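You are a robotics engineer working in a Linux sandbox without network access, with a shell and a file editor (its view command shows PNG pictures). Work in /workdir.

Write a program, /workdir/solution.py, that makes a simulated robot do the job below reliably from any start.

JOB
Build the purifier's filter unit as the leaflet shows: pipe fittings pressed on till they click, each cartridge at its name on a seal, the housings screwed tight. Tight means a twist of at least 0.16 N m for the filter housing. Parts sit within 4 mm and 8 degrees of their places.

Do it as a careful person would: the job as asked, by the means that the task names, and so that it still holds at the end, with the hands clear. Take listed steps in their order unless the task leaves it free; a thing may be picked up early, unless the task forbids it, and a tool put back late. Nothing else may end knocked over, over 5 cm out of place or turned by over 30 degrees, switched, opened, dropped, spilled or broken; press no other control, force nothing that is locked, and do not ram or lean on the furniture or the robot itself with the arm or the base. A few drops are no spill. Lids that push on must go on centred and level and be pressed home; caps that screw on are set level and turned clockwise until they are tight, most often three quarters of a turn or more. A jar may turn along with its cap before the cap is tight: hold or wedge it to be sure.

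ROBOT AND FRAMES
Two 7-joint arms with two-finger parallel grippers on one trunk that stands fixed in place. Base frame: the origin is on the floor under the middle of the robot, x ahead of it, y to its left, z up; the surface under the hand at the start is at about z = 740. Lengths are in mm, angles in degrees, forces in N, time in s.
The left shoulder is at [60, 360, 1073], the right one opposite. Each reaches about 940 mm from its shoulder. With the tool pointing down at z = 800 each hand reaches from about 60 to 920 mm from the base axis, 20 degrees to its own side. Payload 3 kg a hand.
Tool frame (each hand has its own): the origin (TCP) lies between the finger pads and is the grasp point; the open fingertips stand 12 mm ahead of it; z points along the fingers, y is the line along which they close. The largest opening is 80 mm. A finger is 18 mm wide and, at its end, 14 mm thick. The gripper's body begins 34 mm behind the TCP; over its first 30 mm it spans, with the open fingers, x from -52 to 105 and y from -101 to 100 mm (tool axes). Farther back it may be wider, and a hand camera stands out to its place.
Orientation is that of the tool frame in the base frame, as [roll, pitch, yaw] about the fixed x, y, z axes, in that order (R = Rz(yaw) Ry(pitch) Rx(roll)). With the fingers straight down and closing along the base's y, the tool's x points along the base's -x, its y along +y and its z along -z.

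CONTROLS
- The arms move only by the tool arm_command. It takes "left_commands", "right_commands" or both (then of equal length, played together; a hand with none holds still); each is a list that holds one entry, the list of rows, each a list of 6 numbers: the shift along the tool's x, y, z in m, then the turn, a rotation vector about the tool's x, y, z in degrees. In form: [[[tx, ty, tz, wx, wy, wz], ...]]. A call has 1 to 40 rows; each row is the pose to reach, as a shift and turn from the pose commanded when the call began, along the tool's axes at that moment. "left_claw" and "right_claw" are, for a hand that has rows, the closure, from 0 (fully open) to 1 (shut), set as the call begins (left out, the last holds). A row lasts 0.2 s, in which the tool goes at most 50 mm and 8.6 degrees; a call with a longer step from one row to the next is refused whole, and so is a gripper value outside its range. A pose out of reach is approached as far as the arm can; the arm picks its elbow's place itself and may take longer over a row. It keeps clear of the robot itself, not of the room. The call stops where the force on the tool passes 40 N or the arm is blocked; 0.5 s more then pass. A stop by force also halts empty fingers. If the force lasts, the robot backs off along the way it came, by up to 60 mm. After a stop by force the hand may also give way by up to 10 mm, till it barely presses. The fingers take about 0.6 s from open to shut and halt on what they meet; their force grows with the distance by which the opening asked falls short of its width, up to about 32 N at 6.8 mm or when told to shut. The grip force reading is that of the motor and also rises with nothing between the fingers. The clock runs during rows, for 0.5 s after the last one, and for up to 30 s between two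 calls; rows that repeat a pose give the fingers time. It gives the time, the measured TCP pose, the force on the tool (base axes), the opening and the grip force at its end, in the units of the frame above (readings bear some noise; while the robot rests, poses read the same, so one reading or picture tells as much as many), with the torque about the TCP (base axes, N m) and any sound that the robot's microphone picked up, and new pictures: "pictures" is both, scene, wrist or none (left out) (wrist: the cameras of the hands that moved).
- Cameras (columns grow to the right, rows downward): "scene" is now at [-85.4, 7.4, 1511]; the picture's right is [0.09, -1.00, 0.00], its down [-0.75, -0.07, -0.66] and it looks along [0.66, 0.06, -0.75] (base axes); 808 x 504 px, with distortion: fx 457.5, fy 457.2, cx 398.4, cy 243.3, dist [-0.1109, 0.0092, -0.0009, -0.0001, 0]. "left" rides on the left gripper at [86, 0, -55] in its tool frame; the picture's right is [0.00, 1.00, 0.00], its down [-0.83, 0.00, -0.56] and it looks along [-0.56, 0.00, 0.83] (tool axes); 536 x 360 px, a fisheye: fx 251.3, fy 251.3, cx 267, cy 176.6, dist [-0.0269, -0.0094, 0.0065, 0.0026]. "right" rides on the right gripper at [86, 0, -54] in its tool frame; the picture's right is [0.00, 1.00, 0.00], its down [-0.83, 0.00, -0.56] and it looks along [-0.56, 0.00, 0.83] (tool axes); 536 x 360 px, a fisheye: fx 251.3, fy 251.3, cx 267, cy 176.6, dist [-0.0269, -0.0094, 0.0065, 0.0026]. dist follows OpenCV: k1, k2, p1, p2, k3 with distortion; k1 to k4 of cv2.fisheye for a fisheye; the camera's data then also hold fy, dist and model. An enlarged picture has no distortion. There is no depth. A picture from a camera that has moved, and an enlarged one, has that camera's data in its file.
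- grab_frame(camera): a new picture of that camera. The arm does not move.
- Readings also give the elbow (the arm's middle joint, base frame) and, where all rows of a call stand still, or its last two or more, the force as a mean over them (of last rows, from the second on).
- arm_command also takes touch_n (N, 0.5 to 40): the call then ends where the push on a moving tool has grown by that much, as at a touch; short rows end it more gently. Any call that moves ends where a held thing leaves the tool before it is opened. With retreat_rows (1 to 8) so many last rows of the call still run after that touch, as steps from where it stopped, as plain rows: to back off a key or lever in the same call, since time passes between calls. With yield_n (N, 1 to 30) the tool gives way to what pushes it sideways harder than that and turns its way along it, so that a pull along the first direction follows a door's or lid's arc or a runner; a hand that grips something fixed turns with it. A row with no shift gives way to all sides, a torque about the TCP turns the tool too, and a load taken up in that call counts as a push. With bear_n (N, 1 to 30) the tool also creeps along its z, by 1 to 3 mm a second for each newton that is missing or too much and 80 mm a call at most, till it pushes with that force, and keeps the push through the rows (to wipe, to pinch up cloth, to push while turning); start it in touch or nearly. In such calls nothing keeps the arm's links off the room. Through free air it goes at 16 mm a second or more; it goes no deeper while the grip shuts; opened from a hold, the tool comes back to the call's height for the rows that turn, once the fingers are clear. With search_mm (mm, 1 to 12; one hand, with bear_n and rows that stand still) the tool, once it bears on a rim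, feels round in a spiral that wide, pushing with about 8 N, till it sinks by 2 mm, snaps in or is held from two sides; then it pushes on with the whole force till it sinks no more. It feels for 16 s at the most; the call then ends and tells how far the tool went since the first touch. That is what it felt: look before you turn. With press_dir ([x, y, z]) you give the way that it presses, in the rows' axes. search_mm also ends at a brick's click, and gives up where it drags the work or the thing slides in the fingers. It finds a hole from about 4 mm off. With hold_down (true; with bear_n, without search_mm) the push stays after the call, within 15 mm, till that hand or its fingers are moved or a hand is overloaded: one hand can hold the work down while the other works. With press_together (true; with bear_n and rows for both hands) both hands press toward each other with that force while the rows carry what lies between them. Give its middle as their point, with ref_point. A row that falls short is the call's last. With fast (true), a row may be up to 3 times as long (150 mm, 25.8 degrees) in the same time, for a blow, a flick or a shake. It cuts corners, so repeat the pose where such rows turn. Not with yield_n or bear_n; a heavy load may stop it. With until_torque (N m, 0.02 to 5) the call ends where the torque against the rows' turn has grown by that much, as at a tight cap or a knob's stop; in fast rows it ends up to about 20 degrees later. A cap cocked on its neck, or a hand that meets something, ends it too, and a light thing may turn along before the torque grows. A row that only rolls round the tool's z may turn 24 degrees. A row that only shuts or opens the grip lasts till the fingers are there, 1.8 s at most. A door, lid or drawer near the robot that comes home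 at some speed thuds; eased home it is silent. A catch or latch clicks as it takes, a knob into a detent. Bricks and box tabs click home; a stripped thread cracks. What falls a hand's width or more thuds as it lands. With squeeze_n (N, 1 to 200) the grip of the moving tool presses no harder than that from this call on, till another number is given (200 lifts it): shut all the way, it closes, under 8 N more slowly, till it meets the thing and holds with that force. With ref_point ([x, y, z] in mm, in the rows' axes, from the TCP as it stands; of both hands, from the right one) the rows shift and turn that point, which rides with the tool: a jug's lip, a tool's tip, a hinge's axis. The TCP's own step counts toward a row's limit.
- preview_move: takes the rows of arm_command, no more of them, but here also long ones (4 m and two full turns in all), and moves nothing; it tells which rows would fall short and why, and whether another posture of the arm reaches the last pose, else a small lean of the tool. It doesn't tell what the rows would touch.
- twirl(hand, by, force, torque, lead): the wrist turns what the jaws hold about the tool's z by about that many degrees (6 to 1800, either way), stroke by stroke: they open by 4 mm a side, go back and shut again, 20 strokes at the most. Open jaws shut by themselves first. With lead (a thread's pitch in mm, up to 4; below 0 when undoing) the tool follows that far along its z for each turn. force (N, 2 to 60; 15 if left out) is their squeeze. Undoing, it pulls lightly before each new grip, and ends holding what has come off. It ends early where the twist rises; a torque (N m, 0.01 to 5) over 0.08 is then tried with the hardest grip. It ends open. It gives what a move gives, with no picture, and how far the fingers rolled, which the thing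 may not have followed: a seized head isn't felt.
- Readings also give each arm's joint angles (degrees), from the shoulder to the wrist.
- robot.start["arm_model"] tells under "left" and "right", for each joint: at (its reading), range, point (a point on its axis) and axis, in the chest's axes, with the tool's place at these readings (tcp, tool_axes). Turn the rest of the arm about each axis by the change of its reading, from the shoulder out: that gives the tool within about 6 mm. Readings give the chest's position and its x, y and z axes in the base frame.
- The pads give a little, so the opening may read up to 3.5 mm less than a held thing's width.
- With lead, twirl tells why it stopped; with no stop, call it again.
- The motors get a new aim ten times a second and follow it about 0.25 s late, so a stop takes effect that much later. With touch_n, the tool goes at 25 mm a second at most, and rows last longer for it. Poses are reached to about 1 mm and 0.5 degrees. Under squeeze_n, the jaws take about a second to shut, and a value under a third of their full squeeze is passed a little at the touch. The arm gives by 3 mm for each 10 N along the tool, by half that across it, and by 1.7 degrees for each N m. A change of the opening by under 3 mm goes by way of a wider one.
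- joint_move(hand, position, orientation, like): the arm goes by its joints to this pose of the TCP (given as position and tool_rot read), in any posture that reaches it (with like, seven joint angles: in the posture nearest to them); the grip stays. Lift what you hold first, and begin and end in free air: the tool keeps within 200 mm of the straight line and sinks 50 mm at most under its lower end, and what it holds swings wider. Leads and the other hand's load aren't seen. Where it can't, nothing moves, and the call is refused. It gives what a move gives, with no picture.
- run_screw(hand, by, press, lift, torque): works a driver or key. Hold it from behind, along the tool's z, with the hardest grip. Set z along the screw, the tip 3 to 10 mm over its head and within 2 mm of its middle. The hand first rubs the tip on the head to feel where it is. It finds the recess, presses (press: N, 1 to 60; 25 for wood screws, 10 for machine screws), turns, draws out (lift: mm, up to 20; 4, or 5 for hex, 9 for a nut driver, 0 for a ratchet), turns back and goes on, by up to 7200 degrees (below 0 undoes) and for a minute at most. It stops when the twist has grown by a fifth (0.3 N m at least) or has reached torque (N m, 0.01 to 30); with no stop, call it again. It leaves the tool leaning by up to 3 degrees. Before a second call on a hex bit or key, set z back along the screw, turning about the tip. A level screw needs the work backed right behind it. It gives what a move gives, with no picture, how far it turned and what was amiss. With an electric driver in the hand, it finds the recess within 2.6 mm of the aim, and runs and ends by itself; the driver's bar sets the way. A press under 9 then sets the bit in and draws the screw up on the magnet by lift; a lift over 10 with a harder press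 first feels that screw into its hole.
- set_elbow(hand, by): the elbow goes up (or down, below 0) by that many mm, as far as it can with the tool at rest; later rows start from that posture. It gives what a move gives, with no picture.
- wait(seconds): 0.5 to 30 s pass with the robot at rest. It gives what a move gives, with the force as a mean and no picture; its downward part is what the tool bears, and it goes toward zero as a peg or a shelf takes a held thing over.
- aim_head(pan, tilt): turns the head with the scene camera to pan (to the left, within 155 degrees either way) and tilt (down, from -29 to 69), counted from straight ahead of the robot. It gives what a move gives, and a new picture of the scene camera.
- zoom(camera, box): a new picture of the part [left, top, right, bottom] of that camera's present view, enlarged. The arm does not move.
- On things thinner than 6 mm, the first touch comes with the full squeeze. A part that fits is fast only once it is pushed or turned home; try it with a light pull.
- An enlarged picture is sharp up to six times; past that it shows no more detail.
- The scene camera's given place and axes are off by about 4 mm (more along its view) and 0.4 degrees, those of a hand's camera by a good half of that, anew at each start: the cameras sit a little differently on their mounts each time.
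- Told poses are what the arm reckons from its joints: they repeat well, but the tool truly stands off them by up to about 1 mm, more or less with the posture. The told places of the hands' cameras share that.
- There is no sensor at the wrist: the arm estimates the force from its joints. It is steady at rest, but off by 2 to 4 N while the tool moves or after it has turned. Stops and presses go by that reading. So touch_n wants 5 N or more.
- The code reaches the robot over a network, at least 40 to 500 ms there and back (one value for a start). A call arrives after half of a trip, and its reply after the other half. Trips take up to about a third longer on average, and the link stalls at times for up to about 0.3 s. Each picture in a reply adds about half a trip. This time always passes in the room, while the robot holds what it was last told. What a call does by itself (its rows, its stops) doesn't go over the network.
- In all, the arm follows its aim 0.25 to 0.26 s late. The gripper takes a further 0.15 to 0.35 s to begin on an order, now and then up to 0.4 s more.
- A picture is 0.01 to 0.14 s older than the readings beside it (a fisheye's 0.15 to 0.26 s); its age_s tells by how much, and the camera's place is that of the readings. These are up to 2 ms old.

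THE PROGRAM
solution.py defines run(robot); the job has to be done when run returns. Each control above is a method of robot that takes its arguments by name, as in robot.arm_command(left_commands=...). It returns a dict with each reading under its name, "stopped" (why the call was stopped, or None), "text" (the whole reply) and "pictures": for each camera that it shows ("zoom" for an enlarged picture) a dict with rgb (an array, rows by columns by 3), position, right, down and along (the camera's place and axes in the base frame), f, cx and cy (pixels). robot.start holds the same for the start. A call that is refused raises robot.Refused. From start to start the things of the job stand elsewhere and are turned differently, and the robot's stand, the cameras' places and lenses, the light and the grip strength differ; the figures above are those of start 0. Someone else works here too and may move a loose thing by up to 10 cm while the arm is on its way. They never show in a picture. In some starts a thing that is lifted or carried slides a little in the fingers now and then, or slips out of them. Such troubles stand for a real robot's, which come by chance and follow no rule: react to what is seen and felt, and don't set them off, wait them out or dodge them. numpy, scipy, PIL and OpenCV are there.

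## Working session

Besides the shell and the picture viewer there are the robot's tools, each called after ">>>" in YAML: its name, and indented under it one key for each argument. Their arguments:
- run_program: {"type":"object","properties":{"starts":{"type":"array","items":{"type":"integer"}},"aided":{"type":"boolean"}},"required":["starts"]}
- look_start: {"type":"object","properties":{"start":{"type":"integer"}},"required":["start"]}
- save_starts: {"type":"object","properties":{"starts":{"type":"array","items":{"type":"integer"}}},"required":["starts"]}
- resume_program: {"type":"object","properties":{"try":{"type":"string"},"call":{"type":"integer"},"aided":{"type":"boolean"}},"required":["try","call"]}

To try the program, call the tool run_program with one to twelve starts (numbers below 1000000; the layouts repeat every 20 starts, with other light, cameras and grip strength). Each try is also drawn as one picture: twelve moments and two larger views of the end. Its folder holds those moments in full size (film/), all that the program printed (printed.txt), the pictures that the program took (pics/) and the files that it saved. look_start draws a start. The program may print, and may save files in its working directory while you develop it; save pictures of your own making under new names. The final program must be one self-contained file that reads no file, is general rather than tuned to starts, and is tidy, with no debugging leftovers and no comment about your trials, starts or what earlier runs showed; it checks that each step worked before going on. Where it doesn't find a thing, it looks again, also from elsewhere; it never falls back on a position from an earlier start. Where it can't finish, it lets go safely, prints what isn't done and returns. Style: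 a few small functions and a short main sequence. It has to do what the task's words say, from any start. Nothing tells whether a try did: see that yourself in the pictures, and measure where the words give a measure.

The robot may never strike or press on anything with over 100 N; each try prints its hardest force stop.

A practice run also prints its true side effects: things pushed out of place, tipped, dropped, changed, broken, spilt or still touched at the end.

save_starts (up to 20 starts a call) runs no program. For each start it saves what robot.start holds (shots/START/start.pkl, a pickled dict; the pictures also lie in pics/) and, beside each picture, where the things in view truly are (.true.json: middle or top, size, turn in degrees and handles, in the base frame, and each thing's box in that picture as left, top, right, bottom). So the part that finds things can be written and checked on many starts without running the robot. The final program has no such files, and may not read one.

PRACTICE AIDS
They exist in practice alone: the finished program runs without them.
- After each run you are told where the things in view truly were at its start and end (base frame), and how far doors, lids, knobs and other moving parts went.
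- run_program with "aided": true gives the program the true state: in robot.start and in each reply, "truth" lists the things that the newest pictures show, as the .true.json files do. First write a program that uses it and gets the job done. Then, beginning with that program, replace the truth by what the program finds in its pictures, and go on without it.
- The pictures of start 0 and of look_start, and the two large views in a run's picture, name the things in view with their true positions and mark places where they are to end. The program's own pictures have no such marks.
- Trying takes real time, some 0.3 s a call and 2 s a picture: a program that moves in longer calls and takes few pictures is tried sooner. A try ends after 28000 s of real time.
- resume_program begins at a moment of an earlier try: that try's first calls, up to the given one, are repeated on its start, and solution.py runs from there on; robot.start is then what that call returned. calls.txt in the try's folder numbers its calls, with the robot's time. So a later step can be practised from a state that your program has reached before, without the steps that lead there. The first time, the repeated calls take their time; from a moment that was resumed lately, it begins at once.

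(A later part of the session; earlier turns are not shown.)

```bash
cd /workdir/dev; cat p7_work.py p8_handling.py p9_steps.py; cat hook.py hook_drop.py; cat sim.py; cat sub.py
```

```text
# ---------------------------------------------------------------- looking around

def around(pose, radius):
    return apply(shift(*pose[:3, 3]), ring(radius, count=8))


def corners(shape, pose):
    return apply(pose, shape.corners)


class Bench:
    """The arms and the head camera, and what is known of the table."""

    def __init__(self, robot):
        self.robot, self.world, self.head = robot, World(), Camera(robot, 'scene')
        self.arms = [Arm(robot, side) for side in ('left', 'right')]
        self.head_error = np.eye(4)

    def park(self, arms):
        for arm in arms:
            if np.linalg.norm(arm.pose[:3, 3] - arm.home[:3, 3]) > 10:
                arm.go(*route(self.world, arm, arm.home), gap=None if arm.load else 80)
                if arm.askew() and not arm.load:
                    arm.unwind()

    def travel(self, arm, goal, gap=None):
        self.park(other for other in self.arms if other is not arm)
        arm.go(*route(self.world, arm, goal), gap=gap)

    def overview(self):
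        """The head camera's picture of the table around the base, with the arms out of the way."""
        self.park(self.arms)
        lens, middle = self.head.lens, self.world.base[1, 3]
        view = View(lens['rgb'], camera_pose(lens), lens['f'], (lens['cx'], lens['cy']))
        pixels = view.project(np.array([[x, middle + y, z] for y in (-390, 390)
                                        for x, z in ((300, TABLE), (960, TABLE + 130))]))
        view = self.head.take(np.r_[pixels.min(0), pixels.max(0)])
        return view.placed(self.head_error @ view.pose)

    def first_survey(self):
        """Finds the base and the leaflet, and puts the three cameras in agreement."""
        world = self.world
        self.park(self.arms)
        middle = np.outer([0.27, 0.73], self.head.lens['rgb'].shape[1::-1]).ravel()
        for pan in (0, 25, -25):
            self.robot.aim_head(pan=pan, tilt=46)
            if world.find_base(self.head.take(middle)):
                break
        else:
            raise Setback('the base is not in sight')
        self.head.lens = self.robot.aim_head(pan=bearing(world.base[:, 3]), tilt=50)['pictures']['scene']
        for arm in self.arms:
            self.travel(arm, shift(-150, 60 * arm.outward, 250) @ shift(*world.base[:3, 3]) @ pointing_down())
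            world.find_base(arm.calibrate(), arm.screens())
        base, view = world.base, self.overview()
        world.find_base(view)
        self.head_error = shift(*(base - world.base)[:3, 3])
        view = view.placed(self.head_error @ view.pose)
        world.base, world.leaflet = base, find_leaflet(view, base)
        world.discover(view, [])
        world.map_table(view)

    def best_viewpoint(self, unseen):
        """The arm and pose whose camera would show most of these table spots, and which those are."""
        world, options = self.world, []
        for arm, x, y, yaw in product(self.arms, (-250, -120, 0, 100), range(-300, 301, 100), range(0, 360, 90)):
            tool = shift(x, y, 250) @ shift(*world.base[:3, 3]) @ pointing_down(yaw)
            if arm.reaches(tool) and room(limbs(arm, tool, 80), LEAFLET, world.leaflet) > 15:
                view = View(np.empty((400, 400)), tool @ arm.eye, 300, (200, 200))
                screens = world.things() + [(finger_shape(80), tool), (PALM, tool)]
                shown = unhidden(view, unseen.reshape(-1, 3), screens).reshape(len(unseen), -1).all(1)
                options.append((arm, tool, shown))
        return max(options, key=lambda option: option[2].sum())

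    def find_all(self):
        """Looks for the missing parts with the head camera, then with the hands where it can't see."""
        world = self.world
        if not world.missing():
            return
        view = self.overview()
        world.find_base(view)
        world.review(view, [])
        spots = table_grid(world.base[:3, 3], 400, 25)
        spots = spots[world.clear[world.cell(spots)]]
        spots = spots[np.all([shape.depth(apply(inverse(pose), spots + [0, 0, 8])) < -15
                              for shape, pose in world.things()], 0)]
        spots = spots[:, None] + ring(12, 8, count=4)
        unseen = spots[~unhidden(view, spots.reshape(-1, 3), world.things()).reshape(-1, 4).all(1)]
        for _ in range(10):
            if not world.missing():
                return
            arm, tool, shown = self.best_viewpoint(unseen)
            if shown.any():
                self.travel(arm, tool, gap=80)
                world.review(arm.look(unseen[shown].reshape(-1, 3)), arm.screens())
            unseen = unseen[~shown] if shown.any() and not shown.all() else spots
        if world.missing():
            raise Setback('not found: ' + ', '.join(kind.name for kind in world.missing()))


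# ---------------------------------------------------------------- handling parts

def close_in(bench, plan):
    """Comes down around the part, looking twice on the way, and grips it."""
    world, arm, part, kind = bench.world, plan.arm, plan.part, plan.part.kind
    bench.travel(arm, part.pose @ plan.grip.pose, gap=plan.grip.width + FINGER_ROOM)
    for radius, above in ((130, 25), (40, 0)):
        view = arm.look(np.vstack([around(part.pose, radius), corners(kind.shape, part.pose)]))
        if kind is BOSS and not world.find_base(view, arm.screens()):
            raise Setback('the base is gone')
        world.review(view, arm.screens())
        stance = rate(world, arm, part, part.pose, plan.grip, margin=1)
        if part not in world.parts or stance.cost == np.inf or stance.blockers:
            raise Setback('things stand otherwise than planned')
        arm.go(raised(stance.tool, arm.pose[2, 3]), step=15)
        if arm.feel(shift(z=above) @ stance.tool, 8) and arm.pose[2, 3] > stance.tool[2, 3] + 3:
            raise Setback('the hand met something')
    arm.squeeze()
    if abs(arm.gap - plan.grip.width) > 4:
        raise Setback('the fingers missed the part')


def pick_up(bench, plan):
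    close_in(bench, plan)
    arm = plan.arm
    bench.world.parts.remove(plan.part)
    bench.world.carried = plan.part.kind
    arm.load, arm.width = Part(plan.part.kind, inverse(plan.grip.pose)), arm.gap
    arm.go(shift(z=20) @ arm.pose, step=10)


def measure_load(arm, view):
    """Finds how the part sits between the fingers, also if it has slid or swung there."""
    if not arm.holds():
        raise Setback('the part has slipped out')
    kind, view = arm.load.kind, view.placed(arm.eye)
    screens = [(finger_shape(round(arm.gap)), np.eye(4)), (PALM, np.eye(4))]

    def settle(pose):
        spread = [2, 1, 2, 0.5, 1.5, 3 if kind.period else 0]
        return fit([(view, kind.shape)], pose, spread, 3, np.zeros(3), screens)

    fits = [settle(arm.load.pose)]
    if fits[0][1] < 0.8:
        offsets, tries = block(np.arange(-12, 13, 1.5), [0], np.arange(-6, 19, 1.5)), []
        for swing in range(-24, 25, 4):
            pose = turn(y=swing) @ arm.load.pose
            score = likeness(coarse(view, np.zeros(3), 1.2), kind.shape, kind.colour, pose, offsets, screens)
            tries.append((score.max(), shift(*offsets[score.argmax()]) @ pose))
        found = [settle(pose) for _, pose in sorted(tries, key=lambda entry: -entry[0])[:3]]
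        fits += [(pose, support - 0.1) for pose, support in found]
    arm.load.pose, support = max(fits, key=lambda entry: entry[1])
    return support


def line_up(bench, arm, goal, above, on_base):
    """Brings the held part to so far over its goal, which may be given in the base's frame.

    Returns the tool pose at which the part would be at the goal.
    """
    world, shape = bench.world, arm.load.kind.shape

    def place():
        return world.base @ goal if on_base else goal

    bench.travel(arm, place() @ arm.grip.pose)
    for radius in (120, 55):
        view = arm.look(np.vstack([around(place(), radius), corners(shape, arm.pose @ arm.load.pose)]))
        measure_load(arm, view)
        if on_base and not (world.fit_base(view, arm.screens(), world.base, 3, place()[:3, 3])
                            or world.find_base(view, arm.screens())):
            raise Setback('the base is not where it was')
        world.review(view, arm.screens())
        stance = rate(world, arm, arm.load, place(), arm.grip, margin=1)
        if stance.cost == np.inf or stance.blockers:
            raise Setback('the way down is blocked')
        arm.go(raised(stance.tool, arm.pose[2, 3]), step=15)
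        if radius > 100 and arm.feel(shift(z=above) @ stance.tool, 8):
            raise Setback('the part met something')
    return stance.tool


def standing(pose):
    return shift(pose[0, 3], pose[1, 3], TABLE) @ turn(z=bearing(pose[:, 0]))


def let_go(bench, arm, seat=None):
    """Opens the fingers and lifts them off; returns the part as it now stands, and a view of it."""
    world, kind = bench.world, arm.load.kind
    part = Part(kind, standing(arm.pose @ arm.load.pose) if seat is None else world.base @ seat, seat)
    arm.set_gap(arm.width + FINGER_ROOM)
    arm.load = world.carried = None
    world.parts.append(part)
    arm.go(shift(z=30) @ arm.pose, step=15)
    return part, arm.look(np.vstack([around(part.pose, 50), corners(kind.shape, part.pose)]))


def put_down(bench, arm, spot):
    tool = line_up(bench, arm, spot, 12, on_base=False)
    arm.feel(shift(z=-2) @ tool, 5)
    bench.world.review(let_go(bench, arm)[1], arm.screens())


def drag_base(bench, plan, slide):
    """Grips the base by a boss and slides it over the table."""
    world, arm = bench.world, plan.arm
    world.parts.append(plan.part)
    try:
        close_in(bench, plan)
    finally:
        world.parts.remove(plan.part)
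    arm.feel(slide @ arm.pose, 25)
    world.move_base(standing(arm.pose @ inverse(plan.part.seat @ plan.grip.pose)))
    arm.set_gap(plan.grip.width + FINGER_ROOM)
    bench.travel(arm, arm.pose)
    if not world.find_base(arm.look(corners(BASE, world.base)), arm.screens()):
        raise Setback('the base is not where it was')


def recover(bench):
    """Frees the hands after a setback: what one still holds is set down on the table."""
    world = bench.world
    for arm in bench.arms:
        if arm.load and arm.holds():
            spots = [spot @ turn(z=yaw) for spot in free_spots(world, bench.arms, arm.load)
                     for yaw in range(0, 360, arm.load.kind.period or 30)]
            put_down(bench, arm, min(spots, key=lambda spot: rate(world, arm, arm.load, spot, arm.grip).cost))
        arm.load = None
        if arm.pose[2, 3] < hover_height(world, arm.pose) - 5:
            arm.set_gap(min(80, round(arm.gap) + FINGER_ROOM))
            arm.go(raised(arm.pose, hover_height(world, arm.pose)), step=15)
    world.carried = None


# ---------------------------------------------------------------- making room

def best_plan(bench, plans):
    """The cheapest of the plans that the robot says it can follow, or None."""
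    for plan in sorted(plans, key=lambda plan: plan.cost)[:6]:
        bench.park(arm for arm in bench.arms if arm is not plan.arm or arm.askew())
        ends = [plan.part.pose @ plan.grip.pose, plan.goal @ plan.grip.pose]
        height = hover_height(bench.world, ends[0], plan.grip.pose[2, 3] + 5)
        if plan.arm.can_follow([pose for end in ends for pose in (raised(end, height), end, raised(end, height))]):
            return plan
    return None


def clear_plan(bench, make_plans, avoid=(), depth=0):
    """A plan with nothing in its way, or None; first sets aside the loose parts that hinder it."""
    for _ in range(6):
        plan = best_plan(bench, make_plans())
        if plan is None or not plan.blockers:
            return plan
        hands = [(HAND, pose @ plan.grip.pose) for pose in (plan.part.pose, plan.goal)]
        tallest = max(plan.blockers, key=lambda part: part.kind.shape.top)
        if depth > 2 or not set_aside(bench, tallest, list(avoid) + hands, depth + 1):
            break
    raise Setback('the way cannot be cleared')


def set_aside(bench, part, avoid=(), depth=0):
    """Takes a loose part to a free spot that both arms reach; says whether there was a way."""
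    def plans():
        spots = free_spots(bench.world, bench.arms, part, avoid)
        return plan_move(bench.world, bench.arms, part, spots, part.kind.grips)

    plan = clear_plan(bench, plans, avoid, depth)
    if plan:
        pick_up(bench, plan)
        put_down(bench, plan.arm, plan.goal)
    return plan is not None


def pull_base(bench, distance):
    """Clears the table before the base and slides the base so far toward the robot."""
    world, slide = bench.world, shift(-distance)
    if world.base[0, 3] - distance < 570:
        raise Setback('there is no room to draw the base nearer')
    way = [(BASE, shift(-along) @ world.base) for along in np.linspace(0, distance, 4)[1:]]
    for part in sorted(world.loose(), key=lambda part: -part.kind.shape.top):
        if room(way, part.kind.shape, part.pose) < 15 and not set_aside(bench, part, way):
            raise Setback(f'the {part.kind.name} is in the way of the base')

    def plans():
        for x, yaw in product(POSTS[1:3], range(0, 180, 45)):
            seat = shift(x, POST_ROW) @ turn(z=yaw)
            boss = Part(BOSS, world.base @ seat, seat)
            for plan in plan_move(world, bench.arms, boss, [boss.pose], BOSS.grips):
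                sweep = [(HAND, place @ seat @ plan.grip.pose) for _, place in way]
                met = [part for part in world.loose() if room(sweep, part.kind.shape, part.pose) < MARGIN]
                yield replace(plan, cost=plan.cost + BLOCKED * len(met), blockers=plan.blockers + met)

    plan = clear_plan(bench, plans, way)
    if plan is None:
        raise Setback('the base cannot be gripped')
    drag_base(bench, plan, slide)


def upright_arms(bench, place):
    """The arms that can stand upright over a housing at this place."""
    tool = raised(place @ pointing_down(), TABLE + DECK + 2 * BOWL.top + 22)
    return [arm for arm in bench.arms if arm.stretch(tool) < 705]


def fetch_base(bench):
    """Makes sure that an upright hand can stand over each of the base's posts."""
    def within_reach(pull):
        return all(upright_arms(bench, shift(-pull) @ bench.world.base @ seat) for seat in HOUSING.seats)

    if not within_reach(0):
        pull_base(bench, next(filter(within_reach, range(0, 150, 5)), 150) + 12)
    if not within_reach(0):
        raise Setback('the base did not come near enough')


def plan_fitting(bench, kind, seat):
    """A free way for a part of this kind to its seat, if need be after moving it or the base."""
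    world = bench.world

    def plans(parts):
        place = world.base @ seat
        arms = upright_arms(bench, place) if kind is HOUSING else bench.arms
        return [plan for part in parts for plan in plan_move(world, arms, part, [place], kind.grips[:1], TILTS[:5])]

    for _ in range(4):
        plan = clear_plan(bench, lambda: plans(world.loose(kind)))
        if plan:
            return plan
        seat_is_open = plans([Part(kind, world.base @ seat)])
        if not (seat_is_open and any(set_aside(bench, part) for part in world.loose(kind))):
            pull_base(bench, 45)
    raise Setback('no grasp leads to the seat')


# ---------------------------------------------------------------- the steps of the job

def push_on(arm, tool, force, slack):
    """Presses the held part down its pin or post, feeling for the hole if it stays too high."""
    arm.feel(shift(z=-1) @ tool, 6)
    arm.press(force)
    if arm.pose[2, 3] - tool[2, 3] > slack:
        arm.press(force, search_mm=4)
    if arm.pose[2, 3] - tool[2, 3] > slack:
        raise Setback('the part does not go on')


def screw_tight(bench, arm, seat):
    """Turns the housing clockwise by its cap, stroke by stroke, until it resists twice running."""
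    cap, resisted = bench.world.base @ seat @ HOUSING.grips[0].pose, False
    height = (arm.pose @ arm.load.pose @ HOUSING.grips[0].pose)[2, 3]
    for _ in range(12):
        over = shift(*cap[:2, 3], max(height, cap[2, 3]) + 0.5)
        arm.set_gap(arm.width + 10)
        arm.go(over @ pointing_down(bearing(arm.pose[:, 1]) - 90), step=10)
        if (arm.twist(arm.pose) < -60 or not resisted) and arm.roll(arm.twist(arm.pose) - 140, 22):
            raise Setback('the hand met something while turning back')
        arm.squeeze()
        start = arm.twist(arm.pose)
        stopped = bool(arm.roll(start + 140, 15, bear_n=6, until_torque=0.3))
        if stopped and resisted and start - arm.twist(arm.pose) < 40:
            return
        resisted, height = stopped, arm.pose[2, 3]
    raise Setback('the housing does not get tight')


def install(bench, kind, seat):
    """Brings a part of this kind to its seat and fastens it there."""
    plan = plan_fitting(bench, kind, seat)
    arm, goal = plan.arm, inverse(bench.world.base) @ plan.goal
    pick_up(bench, plan)
    entry = (POST_TOP if kind is SEAL or kind in CARTRIDGES else BOSS_TOP) - seat[2, 3]
    tool = line_up(bench, arm, goal, entry + 7, on_base=True)
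    arm.heard = ''
    if kind is HOUSING:
        push_on(arm, tool, 6, 10)
        screw_tight(bench, arm, seat)
    else:
        push_on(arm, tool, 20 if kind in FITTINGS else 8, 3.5)
    if kind in FITTINGS and 'snap' not in arm.heard:
        raise Setback('no click was heard')
    check_seat(bench, arm, *let_go(bench, arm, goal))


def check_seat(bench, arm, part, view):
    world, shape = bench.world, part.kind.shape
    world.fit_base(view, arm.screens(), world.base, 3, part.pose[:3, 3])
    screens = world.things(part) + arm.screens()
    pose, support = fit([(view, shape)], part.pose, [0.5, 0.5, 4, 0, 0, 6 if part.kind.period else 0], 4, screens=screens)
    miss = inverse(part.pose) @ pose
    print('   seat', part.kind.name, miss[:3, 3].round(1), rotvec(miss).round(1), round(support, 2))


def persist(bench, step, *arguments):
    """Does a step, and again after each setback, a few times at most."""
    for bench.world.setbacks in range(7):
        try:
            recover(bench)
            bench.find_all()
            return step(bench, *arguments)
        except Setback as setback:
            print('setback:', setback)
    raise Setback('too many setbacks')


def run(robot):
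    bench = Bench(robot)
    to_do = [(kind, seat) for kind in KINDS for seat in kind.seats]
    try:
        bench.first_survey()
        persist(bench, fetch_base)
        while to_do:
            persist(bench, install, *to_do[0])
            print('fitted:', to_do.pop(0)[0].name)
    except Setback as setback:
        print(f'stopped ({setback}); not fitted:', ', '.join(kind.name for kind, _ in to_do))
    recover(bench)
    bench.park(bench.arms)


# ---- development hook (not part of the final program)
import pickle, time, traceback
LOG=[]; NOTES=[]
np.set_printoptions(precision=2,suppress=True,linewidth=200)
class Spy:
    def __init__(s,r): s._r=r; s.start=r.start; s.Refused=r.Refused; s.n=0; s.truth=r.start.get('truth',[]); s.t=0; s.bench=None
    def __getattr__(s,name):
        def call(**kw):
            b=s.bench; state=None
            if name=='zoom' and b:
                w=b.world; state=dict(base=w.base,leaflet=w.leaflet,parts=[(p.kind.name,p.pose,p.seat) for p in w.parts],arms={a.side:(a.pose,a.gap,a.load and (a.load.kind.name,a.load.pose),a.eye,a.camera.gain) for a in b.arms},head=(b.head_error,b.head.gain),where=[f.name for f in traceback.extract_stack()][-6:-2])
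            r=getattr(s._r,name)(**kw); s.n+=1; s.t=r.get('t',s.t)
            if 'truth' in r and r.get('pictures'): s.truth=r['truth']
            LOG.append((s.n,name,kw,{k:v for k,v in r.items() if k!='pictures'},state))
            if name=='arm_command' and (r['stopped'] or 'heard' in r['text']):
                h='left' if 'left_commands' in kw else 'right'
                say('  call',{k:v for k,v in kw.items() if 'commands' not in k and k!='press_dir'},r[h+'_position'],r[h+'_wrist_force'],r[h+'_finger_gap'],(r['stopped'] or '')[:75],re.findall('heard:.*',r['text']))
            return r
        return call
import builtins
def say(*a):
    with open('dev.txt','a') as f: builtins.print('[%d %.0fs]'%(SPY.n,SPY.t),*a,file=f)
def print(*a):
    say(*a)
    if not str(a[0]).startswith(('fitted','  ')): builtins.print(SPY.n,*a)
def true_near(name,pose):
    c=[t for t in SPY.truth if name.split()[0] in t['name']]
    return min(c,key=lambda t:np.hypot(*(pose[:2,3]-t['centre'][:2]))) if c else None
def wrapfn(name,after=None,before=None):
    f=globals()[name]
    def g(*a,**k):
        if before: before(*a,**k)
        r=f(*a,**k)
        if after: after(r,*a,**k)
        return r
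    globals()[name]=g
def b_close(bench,plan): say('PICK',plan.part.kind.name,plan.arm.side,plan.part.pose[:2,3].round(),'->',plan.goal[:3,3].round(),'grip %.0f/%.0f'%(plan.grip.pose[2,3],plan.grip.width),'cost %.0f tilt %.0f yaw %.0f->%.0f'%(plan.cost,np.degrees(np.arcsin(-plan.grip.pose[2,0])),bearing((plan.part.pose@plan.grip.pose)[:,1])-90,bearing((plan.goal@plan.grip.pose)[:,1])-90))
def a_close(r,bench,plan):
    t=true_near(plan.part.kind.name,plan.part.pose); say('  gripped gap',plan.arm.gap,t and ('err',(plan.part.pose[:2,3]-t['centre'][:2]).round(1)))
def a_load(r,arm,view):
    P=arm.pose@arm.load.pose; t=true_near(arm.load.kind.name,P); c=apply(P,[0,0,arm.load.kind.shape.top/2])
    say('  load',arm.load.pose[:3,3],'tilt %.1f sup %.2f'%(np.degrees(np.arccos(min(1,P[2,2]))),r),t and ('err',(c-t['centre']).round(1),'true tilt',t['tilt']))
def a_line(r,bench,arm,*a,**k):
    t=true_near('base',bench.world.base); B=bench.world.base
    say('  lined up',r[:3,3],t and ('base err',(B[:3,3]-[*t['centre'][:2],740]).round(1),round(wrap(bearing(B[:,0])-t['yaw']),1)))
def a_push(r,arm,tool,*a): say('  pushed',(arm.pose-tool)[:3,3],arm.heard)
wrapfn('close_in',a_close,b_close); wrapfn('measure_load',a_load); wrapfn('line_up',a_line); wrapfn('push_on',a_push)
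_run=run; _init=Bench.__init__
def init(s,robot): _init(s,robot); robot.bench=s
Bench.__init__=init
def run(robot):
    global SPY
    SPY=Spy(robot); t=time.time()
    try: _run(SPY)
    except Done: pass
    finally:
        pickle.dump(LOG,open('log.pkl','wb')); say('end; real',round(time.time()-t),'cpu',round(time.process_time()))
class Done(Exception): pass
LIMIT=__LIMIT__
def b_inst(bench,kind,seat):
    if len(bench.world.parts)-len(bench.world.loose())>=LIMIT: raise Done
wrapfn('install',None,b_inst)


def _run(robot):
    bench=Bench(robot); w=bench.world; rng=np.random.default_rng(int(abs(robot.start['left_position'][0])*10))
    bench.first_survey(); persist(bench,fetch_base)
    persist(bench,install,HOUSING,HOUSING.seats[0])
    World.missing=lambda s:[]
    for kind in [HOUSING]+CARTRIDGES+FITTINGS+[SEAL]:
        for seat in kind.seats[1:3] if len(kind.seats)==4 else kind.seats:
            try:
                plans=[p for part in w.loose(kind) for p in plan_move(w,bench.arms,part,[w.base@seat],kind.grips[:1],TILTS[:5]) if not p.blockers]
                plan=best_plan(bench,plans)
                if not plan: say('no plan',kind.name); continue
                arm=plan.arm; pick_up(bench,plan); way=route(w,arm,plan.goal@arm.grip.pose); mode=rng.integers(3)
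                if mode==0:
                    mid=arm.path(way[0],way[1],10); mid=mid[int(len(mid)*rng.uniform(.1,.8))]
                    arm.go(way[0],mid); arm.follow(arm.path(mid,way[1],45),gap=arm.width+8); at=mid
                else:
                    arm.go(*way); at=shift(*rng.normal(0,2,2),-(mode-1)*rng.uniform(20,50))@arm.pose; arm.go(at); arm.set_gap(arm.width+8)
                at=at@arm.load.pose; arm.load=w.carried=None; arm.go(raised(arm.pose,990),gap=80)
                arm.look(around(standing(at),170)); old=list(SPY.truth); bench.overview()
                say('DROP',kind.name,mode,at[:3,3].round(),'base frame',apply(inverse(w.base),at[:3,3]).round(),[(apply(inverse(w.base),t['centre']).round().tolist(),t['tilt']) for t in SPY.truth if kind.name.split()[0] in t['name']])
            except Setback as e:
                say('setback',e)
                for arm in bench.arms:
                    arm.set_gap(60); arm.load=w.carried=None; arm.go(raised(arm.pose,990))
    for arm in bench.arms:
        for x,y in ((-250,0),(-230,200),(-60,60),(-60,250)):
            T=shift(x,y*arm.outward,240)@shift(*w.base[:3,3])@pointing_down(180*0)
            try: bench.travel(arm,T,gap=80); arm.look(around(standing(shift(-20)@T),150))
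            except Setback as e: say(e)
    bench.overview()
exec(open('/workdir/dev/all.py').read())
W=pickle.load(open('/workdir/dev/worlds.pkl','rb'))
def world_of(st,noise=0,seed=0):
    b,l,parts,clear=W[st]; w=World(); w.base,w.leaflet,w.clear=b,l,clear; rng=np.random.default_rng(seed)
    w.parts=[Part(KN[k],shift(*rng.normal(0,noise,2))@p) for k,p in parts]
    if st==6: w.parts.append(Part(KN['blue elbow'],shift(720,370,740)))
    return w
COL={'white':(255,255,255),'orange':(255,140,0),'blue':(40,90,255),'red':(230,0,0),'black':(0,0,0),'green':(0,190,0)}
def plot(w,extra=(),label=''):
    k=.55; im=np.full((int(800*k),int(960*k),3),90,np.uint8); y0=w.base[1,3]+480
    def px(p): return np.c_[(y0-p[:,1])*k,(1080-p[:,0])*k].astype(np.int32)
    for u,v in px(w.spots[w.clear]): cv2.circle(im,(u,v),4,(170,130,90),-1)
    for sh,P,c in [(BASE,w.base,(120,130,140)),(LEAFLET,w.leaflet,(220,220,200))]+[(p.kind.shape,p.pose,(170,220,230) if p.kind is HOUSING else COL[p.kind.colour]) for p in w.parts]:
        for s in sh.solids: cv2.fillConvexPoly(im,cv2.convexHull(px(apply(P,s))),c); sh is BASE and cv2.polylines(im,[cv2.convexHull(px(apply(P,s)))],True,(0,0,0))
    for sh,P in extra:
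        for s in sh.solids: cv2.polylines(im,[cv2.convexHull(px(apply(P,s)))],True,(255,0,255))
    cv2.putText(im,label,(5,20),0,.6,(255,255,0),2); return im
if __name__=='__main__' and sys.argv[1]=='plot':
    save('a.png',[plot(world_of(int(s)),label=s) for s in sys.argv[2:]],3)
class FakeRobot:
    start=pickle.load(open('/workdir/shots/0/start.pkl','rb'))
def simulate(st,noise=0,seed=0,verbose=False,moved=0):
    G=globals(); log=[]; rng=np.random.default_rng(seed)
    b=Bench(FakeRobot()); b.world=w=world_of(st,noise,seed); b.park=lambda a:None; b.find_all=lambda:None
    for _ in range(moved):
        for t in range(100):
            p=w.parts[rng.integers(len(w.parts))]; P=shift(*rng.uniform(-70,70,2))@p.pose@turn(z=rng.uniform(-30,30))
            if room(w.things(p),p.kind.shape,P)>8 and w.clear[w.cell(around(P,30))].all(): p.pose=P; break
    for a in b.arms: a.can_follow=lambda x:True
    def pick(bench,plan):
        t=np.degrees(np.arcsin(-plan.grip.pose[2,0])); g=plan.part.kind.grips[0]
        log.append(plan.part.kind.name[:3]+('/%.0f'%t if abs(t)>1 else '')+('^' if np.linalg.norm(plan.grip.pose[:3,3]-g.pose[:3,3])>8 else '')+('x' if plan.grip.width!=g.width else '')+('(%.0f)'%plan.cost if plan.cost-abs(t)>80 else ''))
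        w.parts.remove(plan.part); plan.arm.load=plan.part
    def put(bench,arm,spot): w.parts.append(Part(arm.load.kind,spot)); arm.load=None; log[-1]='['+log[-1]+']'
    def drag(bench,plan,slide): w.move_base(slide@w.base); log.append('PULL%.0f'%-slide[0,3])
    def inst(bench,kind,seat):
        plan=plan_fitting(bench,kind,seat); pick(bench,plan); plan.arm.load=None; w.parts.append(Part(kind,plan.goal,inverse(w.base)@plan.goal))
    G.update(pick_up=pick,put_down=put,drag_base=drag,recover=lambda b:None,print=lambda *a,**k:log.append('!'+str(a[-1])[:22]))
    t=time.time(); ok=True
    try:
        persist(b,fetch_base)
        for kind in KINDS:
            for seat in kind.seats: persist(b,inst,kind,seat)
    except Setback: ok=False
    del G['print']
    short=[l for l in log if len(l)>3]
    print(st,'OK' if ok else 'FAIL at '+kind.name,'%d moves %.0fs:'%(len(log),time.time()-t),' '.join(log if verbose else short)[:260],flush=True)
    return b,ok
if __name__=='__main__' and sys.argv[1]=='run':
    ims=[]
    for s in sys.argv[4:]:
        b,ok=simulate(int(s),float(sys.argv[2]),int(sys.argv[3]),moved=int(sys.argv[3])>0 and 3)
        if not ok: ims.append(plot(b.world,label=s))
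    if ims: save('f%s.png'%sys.argv[4],ims,3)
def sub(f,*pairs):
    f='/workdir/dev/'+f; s=open(f).read()
    for a,b in pairs:
        assert a in s,(f,a)
        s=s.replace(a,b)
    open(f,'w').write(s)
def cut(f,a,b,new):
    f='/workdir/dev/'+f; s=open(f).read(); i=s.index(a); j=s.index(b,i) if b else len(s)
    open(f,'w').write(s[:i]+new+s[j:])
```

```bash
cd /workdir/dev; cp -r /workdir/dev /tmp/dev_backup_0200; cat all.py tools.py t25.py t26.py simall.sh lg.py; grep -h DROP ../runs/013_start4*/dev.txt | cut -c1-220 | head -60
```

```text
import sys; sys.path.insert(0,'/workdir')
import glob
for f in sorted(glob.glob('/workdir/dev/p[1-9]_*.py'))+['/workdir/dev/tools.py']: exec(compile(open(f).read(),f,'exec'))
import json, pickle, glob, sys, time
from PIL import Image
def loadpic(p):
    p=p.replace('.png','')
    d=json.load(open(p+'.json')); d={k:(np.array(v) if isinstance(v,list) else v) for k,v in d.items()}
    d['rgb']=np.array(Image.open(p+'.png').convert('RGB')); return d
def draw(view,items,zoom=1,img=None):
    im=np.clip(view.rgb*255,0,255).astype(np.uint8) if img is None else img
    if img is None: im=cv2.resize(im,None,fx=zoom,fy=zoom,interpolation=cv2.INTER_CUBIC)
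    for it in items:
        shape,pose=it[:2]
        pts,n=outline(view,shape,pose,1.0)
        for u,v in (view.project(pts)+0.5)*zoom-0.5:
            cv2.circle(im,(int(round(u)),int(round(v))),int(view.scale(pts[0])>3),(0,255,255),-1)
        if len(it)>2 and len(pts):
            u,v=view.project(pts).mean(0)*zoom; cv2.putText(im,it[2],(int(u)+10,int(v)),0,0.4,(255,255,0),1)
    return im
def save(name,ims,cols=3):
    h=max(i.shape[0] for i in ims); w=max(i.shape[1] for i in ims); rows=(len(ims)+cols-1)//cols
    out=np.zeros((rows*h,cols*w,3),np.uint8)
    for k,i in enumerate(ims): out[k//cols*h:k//cols*h+i.shape[0],k%cols*w:k%cols*w+i.shape[1]]=i
    Image.fromarray(out).save('/workdir/dev/'+name)
def toolpose(r,h):
    P=shift(*r[h+'_position']); P[:3,:3]=Rotation.from_euler('xyz',r[h+'_tool_rot'],degrees=True).as_matrix(); return P
np.set_printoptions(precision=2,suppress=True,linewidth=150)
def classes(v):
    m=v.colours; col={'red':(255,0,0),'orange':(255,160,0),'blue':(0,80,255),'green':(0,255,0),'black':(160,0,200),'white':(255,255,255),'wood':(70,50,30)}
    return np.clip(sum(m[k][...,None]*np.array(c) for k,c in col.items()),0,255).astype(np.uint8)
def rgb8(v): return (np.clip(v.rgb,0,1)*255).astype(np.uint8)
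def survey_views(d):
    Z=sorted(glob.glob(d+'/pics/*zoom.png')); T,log=pickle.load(open(d+'/log.pkl','rb')); log=dict(log)
    V=[(View.of(loadpic(Z[0])),[])]
    for k,h in enumerate(('left','right')):
        tp=toolpose(log['open '+h],h); v=View.of(loadpic(Z[3+k])); e=mount_error(v.seen_from(tp),80)
        v.pose[:3,3]+=tp[:3,:3]@e; V.append((v,[(finger_shape(80),tp),(PALM,tp)]))
    return T,V
def mounts(s):
    d=f'/workdir/runs/006_start{s}'; Z=sorted(glob.glob(d+'/pics/*zoom.png')); T,log=pickle.load(open(d+'/log.pkl','rb')); log=dict(log); out={}
    for k,h in enumerate(('left','right')):
        v=View.of(loadpic(Z[3+k])).seen_from(toolpose(log['open '+h],h)); out[h]=shift(*(mount_error(v,80)@v.pose[:3,:3]))
    return T,out
def crop(v,items,P,size=400,half=40):
    c=v.project(P); h=half*v.scale(P); k=size/2/h
    M=np.array([[k,0,size/2-k*c[0]],[0,k,size/2-k*c[1]]]); w=View(cv2.warpAffine(v.rgb,M,(size,size),flags=cv2.INTER_CUBIC),v.pose,v.focal*k,M@np.r_[v.centre,1])
    return draw(w,items)
K={k.name.split()[0]:k for k in KINDS}

def wgain(picture):
    rgb = picture['rgb'].astype(np.float32) / 255
    hue, saturation, value = cv2.split(cv2.cvtColor(cv2.blur(rgb, (5, 5)), cv2.COLOR_RGB2HSV))
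    wood = (abs(hue - 31) < 13) & (abs(saturation - 0.5) < 0.19) & (value > 0.15)
    return WOOD / np.median(rgb[wood], 0) if wood.any() else np.float32(1)
View.of=staticmethod(lambda p,e=np.eye(4),gain=None: View(p['rgb'].astype(np.float32)/255*(wgain(p) if gain is None else gain),camera_pose(p)@e,p['f'],(p['cx'],p['cy'])))
View.seen_from=lambda s,f: s.placed(inverse(f)@s.pose)
KN={k.name:k for k in KINDS+[BOSS]}
class Shot:
    def __init__(s,run,entry,path):
        s.n,_,s.kw,s.reply,st=entry; s.path=path; s.st=st; s.cam=s.kw['camera']; s.truth=s.reply.get('truth',[]); s.where=st['where']
        w=s.world=World(); w.base,w.leaflet=st['base'],st['leaflet']; w.parts=[Part(KN[k],p,seat) for k,p,seat in st['parts']]
        s.screens=[]; s.load=None
        if s.cam=='scene': s.err,s.gain=st['head']
        else:
            s.tool,s.gap,ld,s.err,s.gain=st['arms'][s.cam]; s.hand=[(finger_shape(round(s.gap)),s.tool),(PALM,s.tool)]; s.screens=list(s.hand)
            if ld: s.load=Part(KN[ld[0]],ld[1]); s.screens.append((s.load.kind.shape,s.tool@ld[1])); w.carried=s.load.kind
    @cached_property
    def view(s):
        v=View.of(loadpic(s.path),np.eye(4),s.gain)
        if s.cam=='scene': return v.placed(s.err@v.pose)
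        if abs(s.err[0,3])<20: s.err=shift(*{'left':(83.57,-.14,-54.3),'right':(84.5,1.5,-53.2)}[s.cam])@turn(-26.8,-26.78,87.16)
        return v.placed(s.tool@s.err)
    def true(s,name,near=None):
        c=[t for t in s.truth if name.split()[0] in t['name']]
        if not c: return None
        t=c[0] if near is None else min(c,key=lambda t:np.hypot(*(near[:2,3]-t['centre'][:2])))
        return shift(*t['centre'][:2],t['foot_top_z'][0])@turn(z=t['yaw'])
    def show(s,items=None,size=536):
        im=rgb8(s.view).copy()
        for sh,P in (items if items is not None else s.world.things()+s.screens[2:]):
            others=[t for t in s.world.things()+s.screens if t[0] is not sh or apart(t[1],P)>12]
            for u,v in s.view.project(outline(s.view,sh,P,1.5,others)[0]): cv2.circle(im,(round(u),round(v)),0,(0,255,255),-1); im[min(round(v)+1,len(im)-1),round(u)%im.shape[1]]=(0,255,255)
        cv2.putText(im,str(s.n),(5,20),0,.7,(255,255,0),2); return im
def shots(run):
    d='/workdir/runs/'+run; L=pickle.load(open(d+'/log.pkl','rb')); Z=sorted(glob.glob(d+'/pics/*zoom.png')); E=[e for e in L if e[1]=='zoom']
    return {e[0]:Shot(run,e,z) for e,z in zip(E,Z[-len(E):])}
exec(open('/workdir/dev/all.py').read())
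run='013_start'+sys.argv[1]; S=shots(run); N=sorted(S)[-9:]; ims=[]
for n in [N[i] for i in map(int,sys.argv[2].split(','))]:
    s=S[n]; w=s.world; v=s.view; w.map_table(S[min(n for n in S if S[n].cam=="scene" and n>5)].view); items=[]
    for kind in KINDS:
        miss=len(kind.seats)-sum(p.kind is kind for p in w.parts)
        if not miss: continue
        t=time.time(); spots=w.ground(max(2.5,kind.shape.radius/12)); spots=spots[v.holds(v.project(spots))]
        F=sorted(guess_fallen(v,kind,spots,w.things()+s.screens),key=lambda e:-e[0])
        T=[np.array(q['centre']) for q in S[N[-1]].truth+s.truth if kind.name.split()[0] in q['name']]
        out=[]
        for k,(sc,P) in enumerate(F):
            c=apply(P,kind.shape.centre); d=min([np.linalg.norm(v.project(c)-v.project(q))/v.scale(q) for q in T],default=-1)
            out.append('%.2f%s'%(sc,'*' if 0<=d<10 else ''))
            if k<miss+1: items.append((kind.shape,P,'%s %.2f'%(kind.name[:3],sc)))
        print(n,kind.name,miss,out,'%.1fs'%(time.time()-t),flush=True)
    ims.append(draw(v,items))
save(sys.argv[3],ims,2)
exec(open('/workdir/dev/all.py').read())
run='013_start'+sys.argv[1]; S=shots(run); N=sorted(S)[-9:]; ims=[]
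s=S[N[-1]]; w=s.world; v=s.view; w.map_table(S[min(n for n in S if S[n].cam=="scene" and n>5)].view)
truth=[q for n in N for q in S[n].truth]
for kind in KINDS:
    miss=len(kind.seats)-sum(p.kind is kind for p in w.parts)
    if not miss or (len(sys.argv)>3 and kind.name[:3] not in sys.argv[3]): continue
    spots=w.ground(max(2.5,kind.shape.radius/12)); spots=spots[v.holds(v.project(spots))]
    F=sorted(guess_fallen(v,kind,spots,w.things()),key=lambda e:-e[0]); done=[]
    for sc,P in F:
        c=apply(P,kind.shape.centre)
        if any(np.linalg.norm(v.project(c)-v.project(d))<12 for d in done) or len(done)>miss: continue
        if max(overlap(kind.shape,P,p.kind.shape,p.pose) for p in w.parts)>5: continue
        done.append(c); t=time.time()
        V=sorted([(in_sight(S[n].view,kind.shape,P,w.things()+S[n].screens)-np.linalg.norm(S[n].view.eye-c)/1000,n) for n in N[:-1]])[::-1][:3]
        V=[S[n].view for q,n in V if q>0.3]
        if len(V)<2: print(kind.name,'too few views'); continue
        ray=(v.eye-c)/(v.eye-c)[2]; st=kind.shape.radius/8
        sp=(c+np.outer(np.arange(TABLE+5,TABLE+140,st)-c[2],ray))[:,None]+block([-st,0,st],[-st,0,st],[0])
        s2,Q=find_fallen(V,kind,sp.reshape(-1,3),w.things())
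        if Q is None: print(kind.name,'%.2f'%sc,'none'); continue
        c=apply(Q,kind.shape.centre); T=[q for q in truth if kind.name.split()[0] in q['name']]; q=min(T,key=lambda q:np.linalg.norm(c-q['centre']),default=None)
        print(len(ims),kind.name,'%.2f -> %.2f'%(sc,s2),len(V),'tilt %.0f low %.1f'%(np.degrees(np.arccos(Q[2,2])),corners(kind.shape,Q)[:,2].min()),'over %.1f'%max(overlap(kind.shape,Q,*th) for th in w.things()),q and ((c-q['centre']).round(1),q['tilt']),'%.0fs'%(time.time()-t),flush=True)
        im=crop(V[0],[(kind.shape,Q)],c,260,kind.shape.radius*1.3); cv2.putText(im,'%d %.2f'%(len(ims),s2),(5,20),0,.6,(255,255,0),2); ims.append(im)
save(sys.argv[2],ims,6)
cd /workdir; export OMP_NUM_THREADS=1 OPENBLAS_NUM_THREADS=1; (timeout 570 python3 dev/sim.py run $1 $2 0 1 2 3 4 5 6 7 8 9 > dev/o1.txt 2>&1 & timeout 570 python3 dev/sim.py run $1 $2 10 11 12 13 14 15 16 17 18 19 > dev/o2.txt 2>&1; wait); cat dev/o1.txt dev/o2.txt
exec(open('/workdir/dev/all.py').read())
L=pickle.load(open('/workdir/runs/'+sys.argv[1]+'/log.pkl','rb'))
a,b=int(sys.argv[2]),int(sys.argv[3]); full=len(sys.argv)>4
for n,name,kw,r,st in L:
    if a<=n<=b:
        h='left' if 'left_commands' in kw else 'right'
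        if name=='arm_command':
            rows=kw[h+'_commands'][0]
            print(n,h[0],len(rows),'last',np.round(np.array(rows[-1])*[1000,1000,1000,1,1,1],1).tolist(),{k:v for k,v in kw.items() if 'commands' not in k and k!='press_dir'},'t',r['t'],r[h+'_position'],r[h+'_tool_rot'],'F',r[h+'_wrist_force'],'M',r[h+'_moment'],'gap',r[h+'_finger_gap'],r[h+'_gripper_force'],(r['stopped'] or '')[:90])
            if full: print('    ',r[h+'_joint angles'],r['text'][:int(sys.argv[4])].replace('\n',' | '))
        else: print(n,name,{k:v for k,v in kw.items() if 'commands' not in k},r['text'][:200].replace('\n',' | ') if name!='zoom' else '')
[80 150s] DROP housing 2 [703.  49. 865.] base frame [-36.  21. 126.] [([-52.0, -139.0, 27.0], 90), ([232.0, 64.0, 61.0], 0), ([-111.0, 24.0, 89.0], 0), ([309.0, 157.0, 61.0], 0)]
[97 176s] DROP housing 2 [703. -22. 870.] base frame [ 35.  21. 131.] [([-37.0, -203.0, 27.0], 90), ([46.0, -92.0, 40.0], 113), ([-111.0, 24.0, 89.0], 0), ([309.0, 157.0, 61.0], 0)]
[116 205s] DROP carbon cartridge 1 [703.  52. 910.] base frame [-39.  21. 171.] [([-37.0, 25.0, 77.0], 0)]
[134 234s] DROP membrane cartridge 2 [707. -22. 889.] base frame [ 35.  25. 150.] [([37.0, 24.0, 77.0], 0)]
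[151 261s] DROP mineral cartridge 0 [ 688. -155.  910.] base frame [168.   6. 171.] [([206.0, 12.0, 19.0], 90)]
[169 295s] DROP link pipe 1 [642.  90. 910.] base frame [-77. -41. 171.] [([117.0, -154.0, 18.0], 0), ([-74.0, -15.0, 37.0], 97), ([117.0, -212.0, 18.0], 0)]
[187 326s] DROP link pipe 1 [637.  13. 910.] base frame [ -0. -45. 171.] [([-7.0, -76.0, 18.0], 180), ([-74.0, -15.0, 37.0], 97), ([117.0, -212.0, 18.0], 0)]
[206 358s] DROP link pipe 2 [638. -62. 863.] base frame [ 76. -44. 124.] [([-7.0, -76.0, 18.0], 180), ([-74.0, -15.0, 37.0], 97), ([139.0, -36.0, 37.0], 97)]
[224 388s] DROP restrictor 1 [637. -26. 910.] base frame [ 39. -45. 171.] []
[250 430s] DROP seal 0 [677.  15. 910.] base frame [ -2.  -5. 171.] [([-119.0, -205.0, 6.0], 0), ([60.0, -115.0, 6.0], 0), ([9.0, 1.0, 34.0], 180), ([287.0, -276.0, 6.0], 0)]
[78 176s] DROP housing 2 [727. 164. 867.] base frame [-37.  22. 127.] [([-111.0, 24.0, 88.0], 0), ([224.0, -15.0, 60.0], 0), ([-37.0, 23.0, 96.0], 0), ([217.0, 131.0, 60.0], 0)]
[95 208s] DROP housing 1 [731.  89. 910.] base frame [ 38.  23. 170.] [([-111.0, 24.0, 88.0], 0), ([37.0, 23.0, 96.0], 0), ([-37.0, 23.0, 96.0], 0), ([217.0, 131.0, 60.0], 0)]
[132 278s] DROP membrane cartridge 1 [732.  89. 911.] base frame [ 38.  23. 171.] [([35.0, 23.0, 192.0], 0)]
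[151 314s] DROP mineral cartridge 1 [734.  16. 911.] base frame [111.  22. 171.] [([111.0, 22.0, 76.0], 0)]
[171 353s] DROP link pipe 2 [667. 198. 879.] base frame [-75. -37. 139.] [([-75.0, -10.0, 36.0], 97), ([-31.0, -125.0, 17.0], 0), ([52.0, -162.0, 17.0], 0)]
[189 388s] DROP link pipe 1 [664. 125. 911.] base frame [ -2. -43. 171.] [([-75.0, -10.0, 36.0], 97), ([59.0, -92.0, 8.0], 97), ([52.0, -162.0, 17.0], 0)]
[206 422s] DROP link pipe 0 [574.  62. 911.] base frame [  57. -135.  171.] [([-75.0, -10.0, 36.0], 97), ([93.0, -112.0, 8.0], 97), ([58.0, -72.0, 23.0], 111)]
[225 463s] DROP orange elbow 1 [662. 254. 912.] base frame [-130.  -40.  172.] []
[245 505s] DROP blue elbow 0 [436.  34. 911.] base frame [  80. -275.  171.] []
[262 538s] DROP restrictor 1 [666.  87. 911.] base frame [ 37. -42. 171.] []
[281 576s] DROP seal 1 [730. 162. 911.] base frame [-36.  24. 171.] [([-37.0, 22.0, 161.0], 0), ([131.0, -332.0, 5.0], 0), ([-319.0, -187.0, 5.0], 0), ([189.0, -306.0, 5.0], 0)]
[299 613s] DROP seal 0 [584.  13. 911.] base frame [ 107. -128.  171.] [([-37.0, 22.0, 161.0], 0), ([131.0, -332.0, 5.0], 0), ([-319.0, -187.0, 5.0], 0), ([98.0, -11.0, 33.0], 0)]
[81 185s] DROP housing 1 [714. 183. 911.] base frame [-36.  24. 172.] [([-112.0, 23.0, 89.0], 0), ([-38.0, 23.0, 97.0], 0), ([-263.0, 192.0, 61.0], 0), ([267.0, 66.0, 61.0], 0)]
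[97 214s] DROP housing 0 [730.  24. 910.] base frame [123.  40. 171.] [([-112.0, 23.0, 89.0], 0), ([-38.0, 23.0, 97.0], 0), ([-263.0, 192.0, 61.0], 0), ([65.0, 92.0, 42.0], 117)]
[115 247s] DROP carbon cartridge 1 [713. 183. 910.] base frame [-37.  23. 171.] [([-38.0, 22.0, 193.0], 0)]
[134 281s] DROP membrane cartridge 1 [715. 112. 910.] base frame [ 35.  25. 171.] [([36.0, 24.0, 77.0], 0)]
[151 313s] DROP mineral cartridge 0 [611. -67. 910.] base frame [214. -80. 171.] [([149.0, -18.0, 46.0], 89)]
[169 351s] DROP link pipe 2 [644. 222. 890.] base frame [-75. -46. 151.] [([-99.0, -251.0, 18.0], 0), ([114.0, -243.0, 18.0], 0), ([-125.0, -104.0, 18.0], 180)]
[188 387s] DROP link pipe 0 [517. 208. 910.] base frame [ -62. -173.  171.] [([-38.0, -95.0, 9.0], 97), ([114.0, -243.0, 18.0], 0), ([-125.0, -104.0, 18.0], 180)]
[208 434s] DROP orange elbow 2 [649. 275. 879.] base frame [-128.  -40.  139.] []
[227 469s] DROP blue elbow 2 [647.  14. 875.] base frame [133. -44. 136.] []
[244 503s] DROP restrictor 2 [649. 108. 864.] base frame [ 38. -41. 125.] []
[263 538s] DROP seal 1 [713. 182. 910.] base frame [-35.  23. 171.] [([-36.0, 23.0, 162.0], 0), ([195.0, -259.0, 6.0], 0), ([-239.0, -262.0, 6.0], 0), ([267.0, -304.0, 6.0], 0)]
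[282 575s] DROP seal 2 [713. 110. 880.] base frame [ 37.  23. 141.] [([-36.0, 23.0, 162.0], 0), ([195.0, -259.0, 6.0], 0), ([35.0, 23.0, 118.0], 0), ([267.0, -304.0, 6.0], 0)]
[76 161s] DROP housing 0 [740. 342. 911.] base frame [-156.   62.  171.] [([-110.0, 23.0, 88.0], 0), ([223.0, -10.0, 60.0], 0), ([-131.0, 123.0, 26.0], 90), ([282.0, 159.0, 60.0], 0)]
[94 189s] DROP housing 1 [696. 147. 911.] base frame [ 39.  21. 172.] [([-110.0, 23.0, 88.0], 0), ([-23.0, -173.0, 26.0], 90), ([-131.0, 123.0, 26.0], 90), ([282.0, 159.0, 60.0], 0)]
[127 242s] DROP membrane cartridge 0 [571. 330. 911.] base frame [-143. -106.  171.] [([-72.0, -123.0, 18.0], 90)]
[157 295s] DROP link pipe 0 [567. 174. 911.] base frame [  14. -108.  171.] [([-39.0, -229.0, 17.0], 0), ([-74.0, -242.0, 17.0], 0), ([-11.0, -97.0, 8.0], 97)]
[177 334s] DROP link pipe 2 [633. 112. 888.] base frame [ 75. -41. 148.] [([-39.0, -229.0, 17.0], 0), ([76.0, -42.0, 47.0], 0), ([-11.0, -97.0, 8.0], 97)]
[196 376s] DROP blue elbow 0 [550. 337. 911.] base frame [-149. -127.  171.] []
[214 407s] DROP seal 2 [702. 223. 875.] base frame [-37.  26. 135.] [([-38.0, 26.0, 66.0], 37), ([174.0, -298.0, 5.0], 0), ([-158.0, -326.0, 5.0], 0), ([285.0, -309.0, 5.0], 0)]
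[233 441s] DROP seal 1 [699. 148. 911.] base frame [ 38.  24. 171.] [([-38.0, 26.0, 66.0], 36), ([35.0, 22.0, 66.0], 42), ([-158.0, -326.0, 5.0], 0), ([285.0, -309.0, 5.0], 0)]
```

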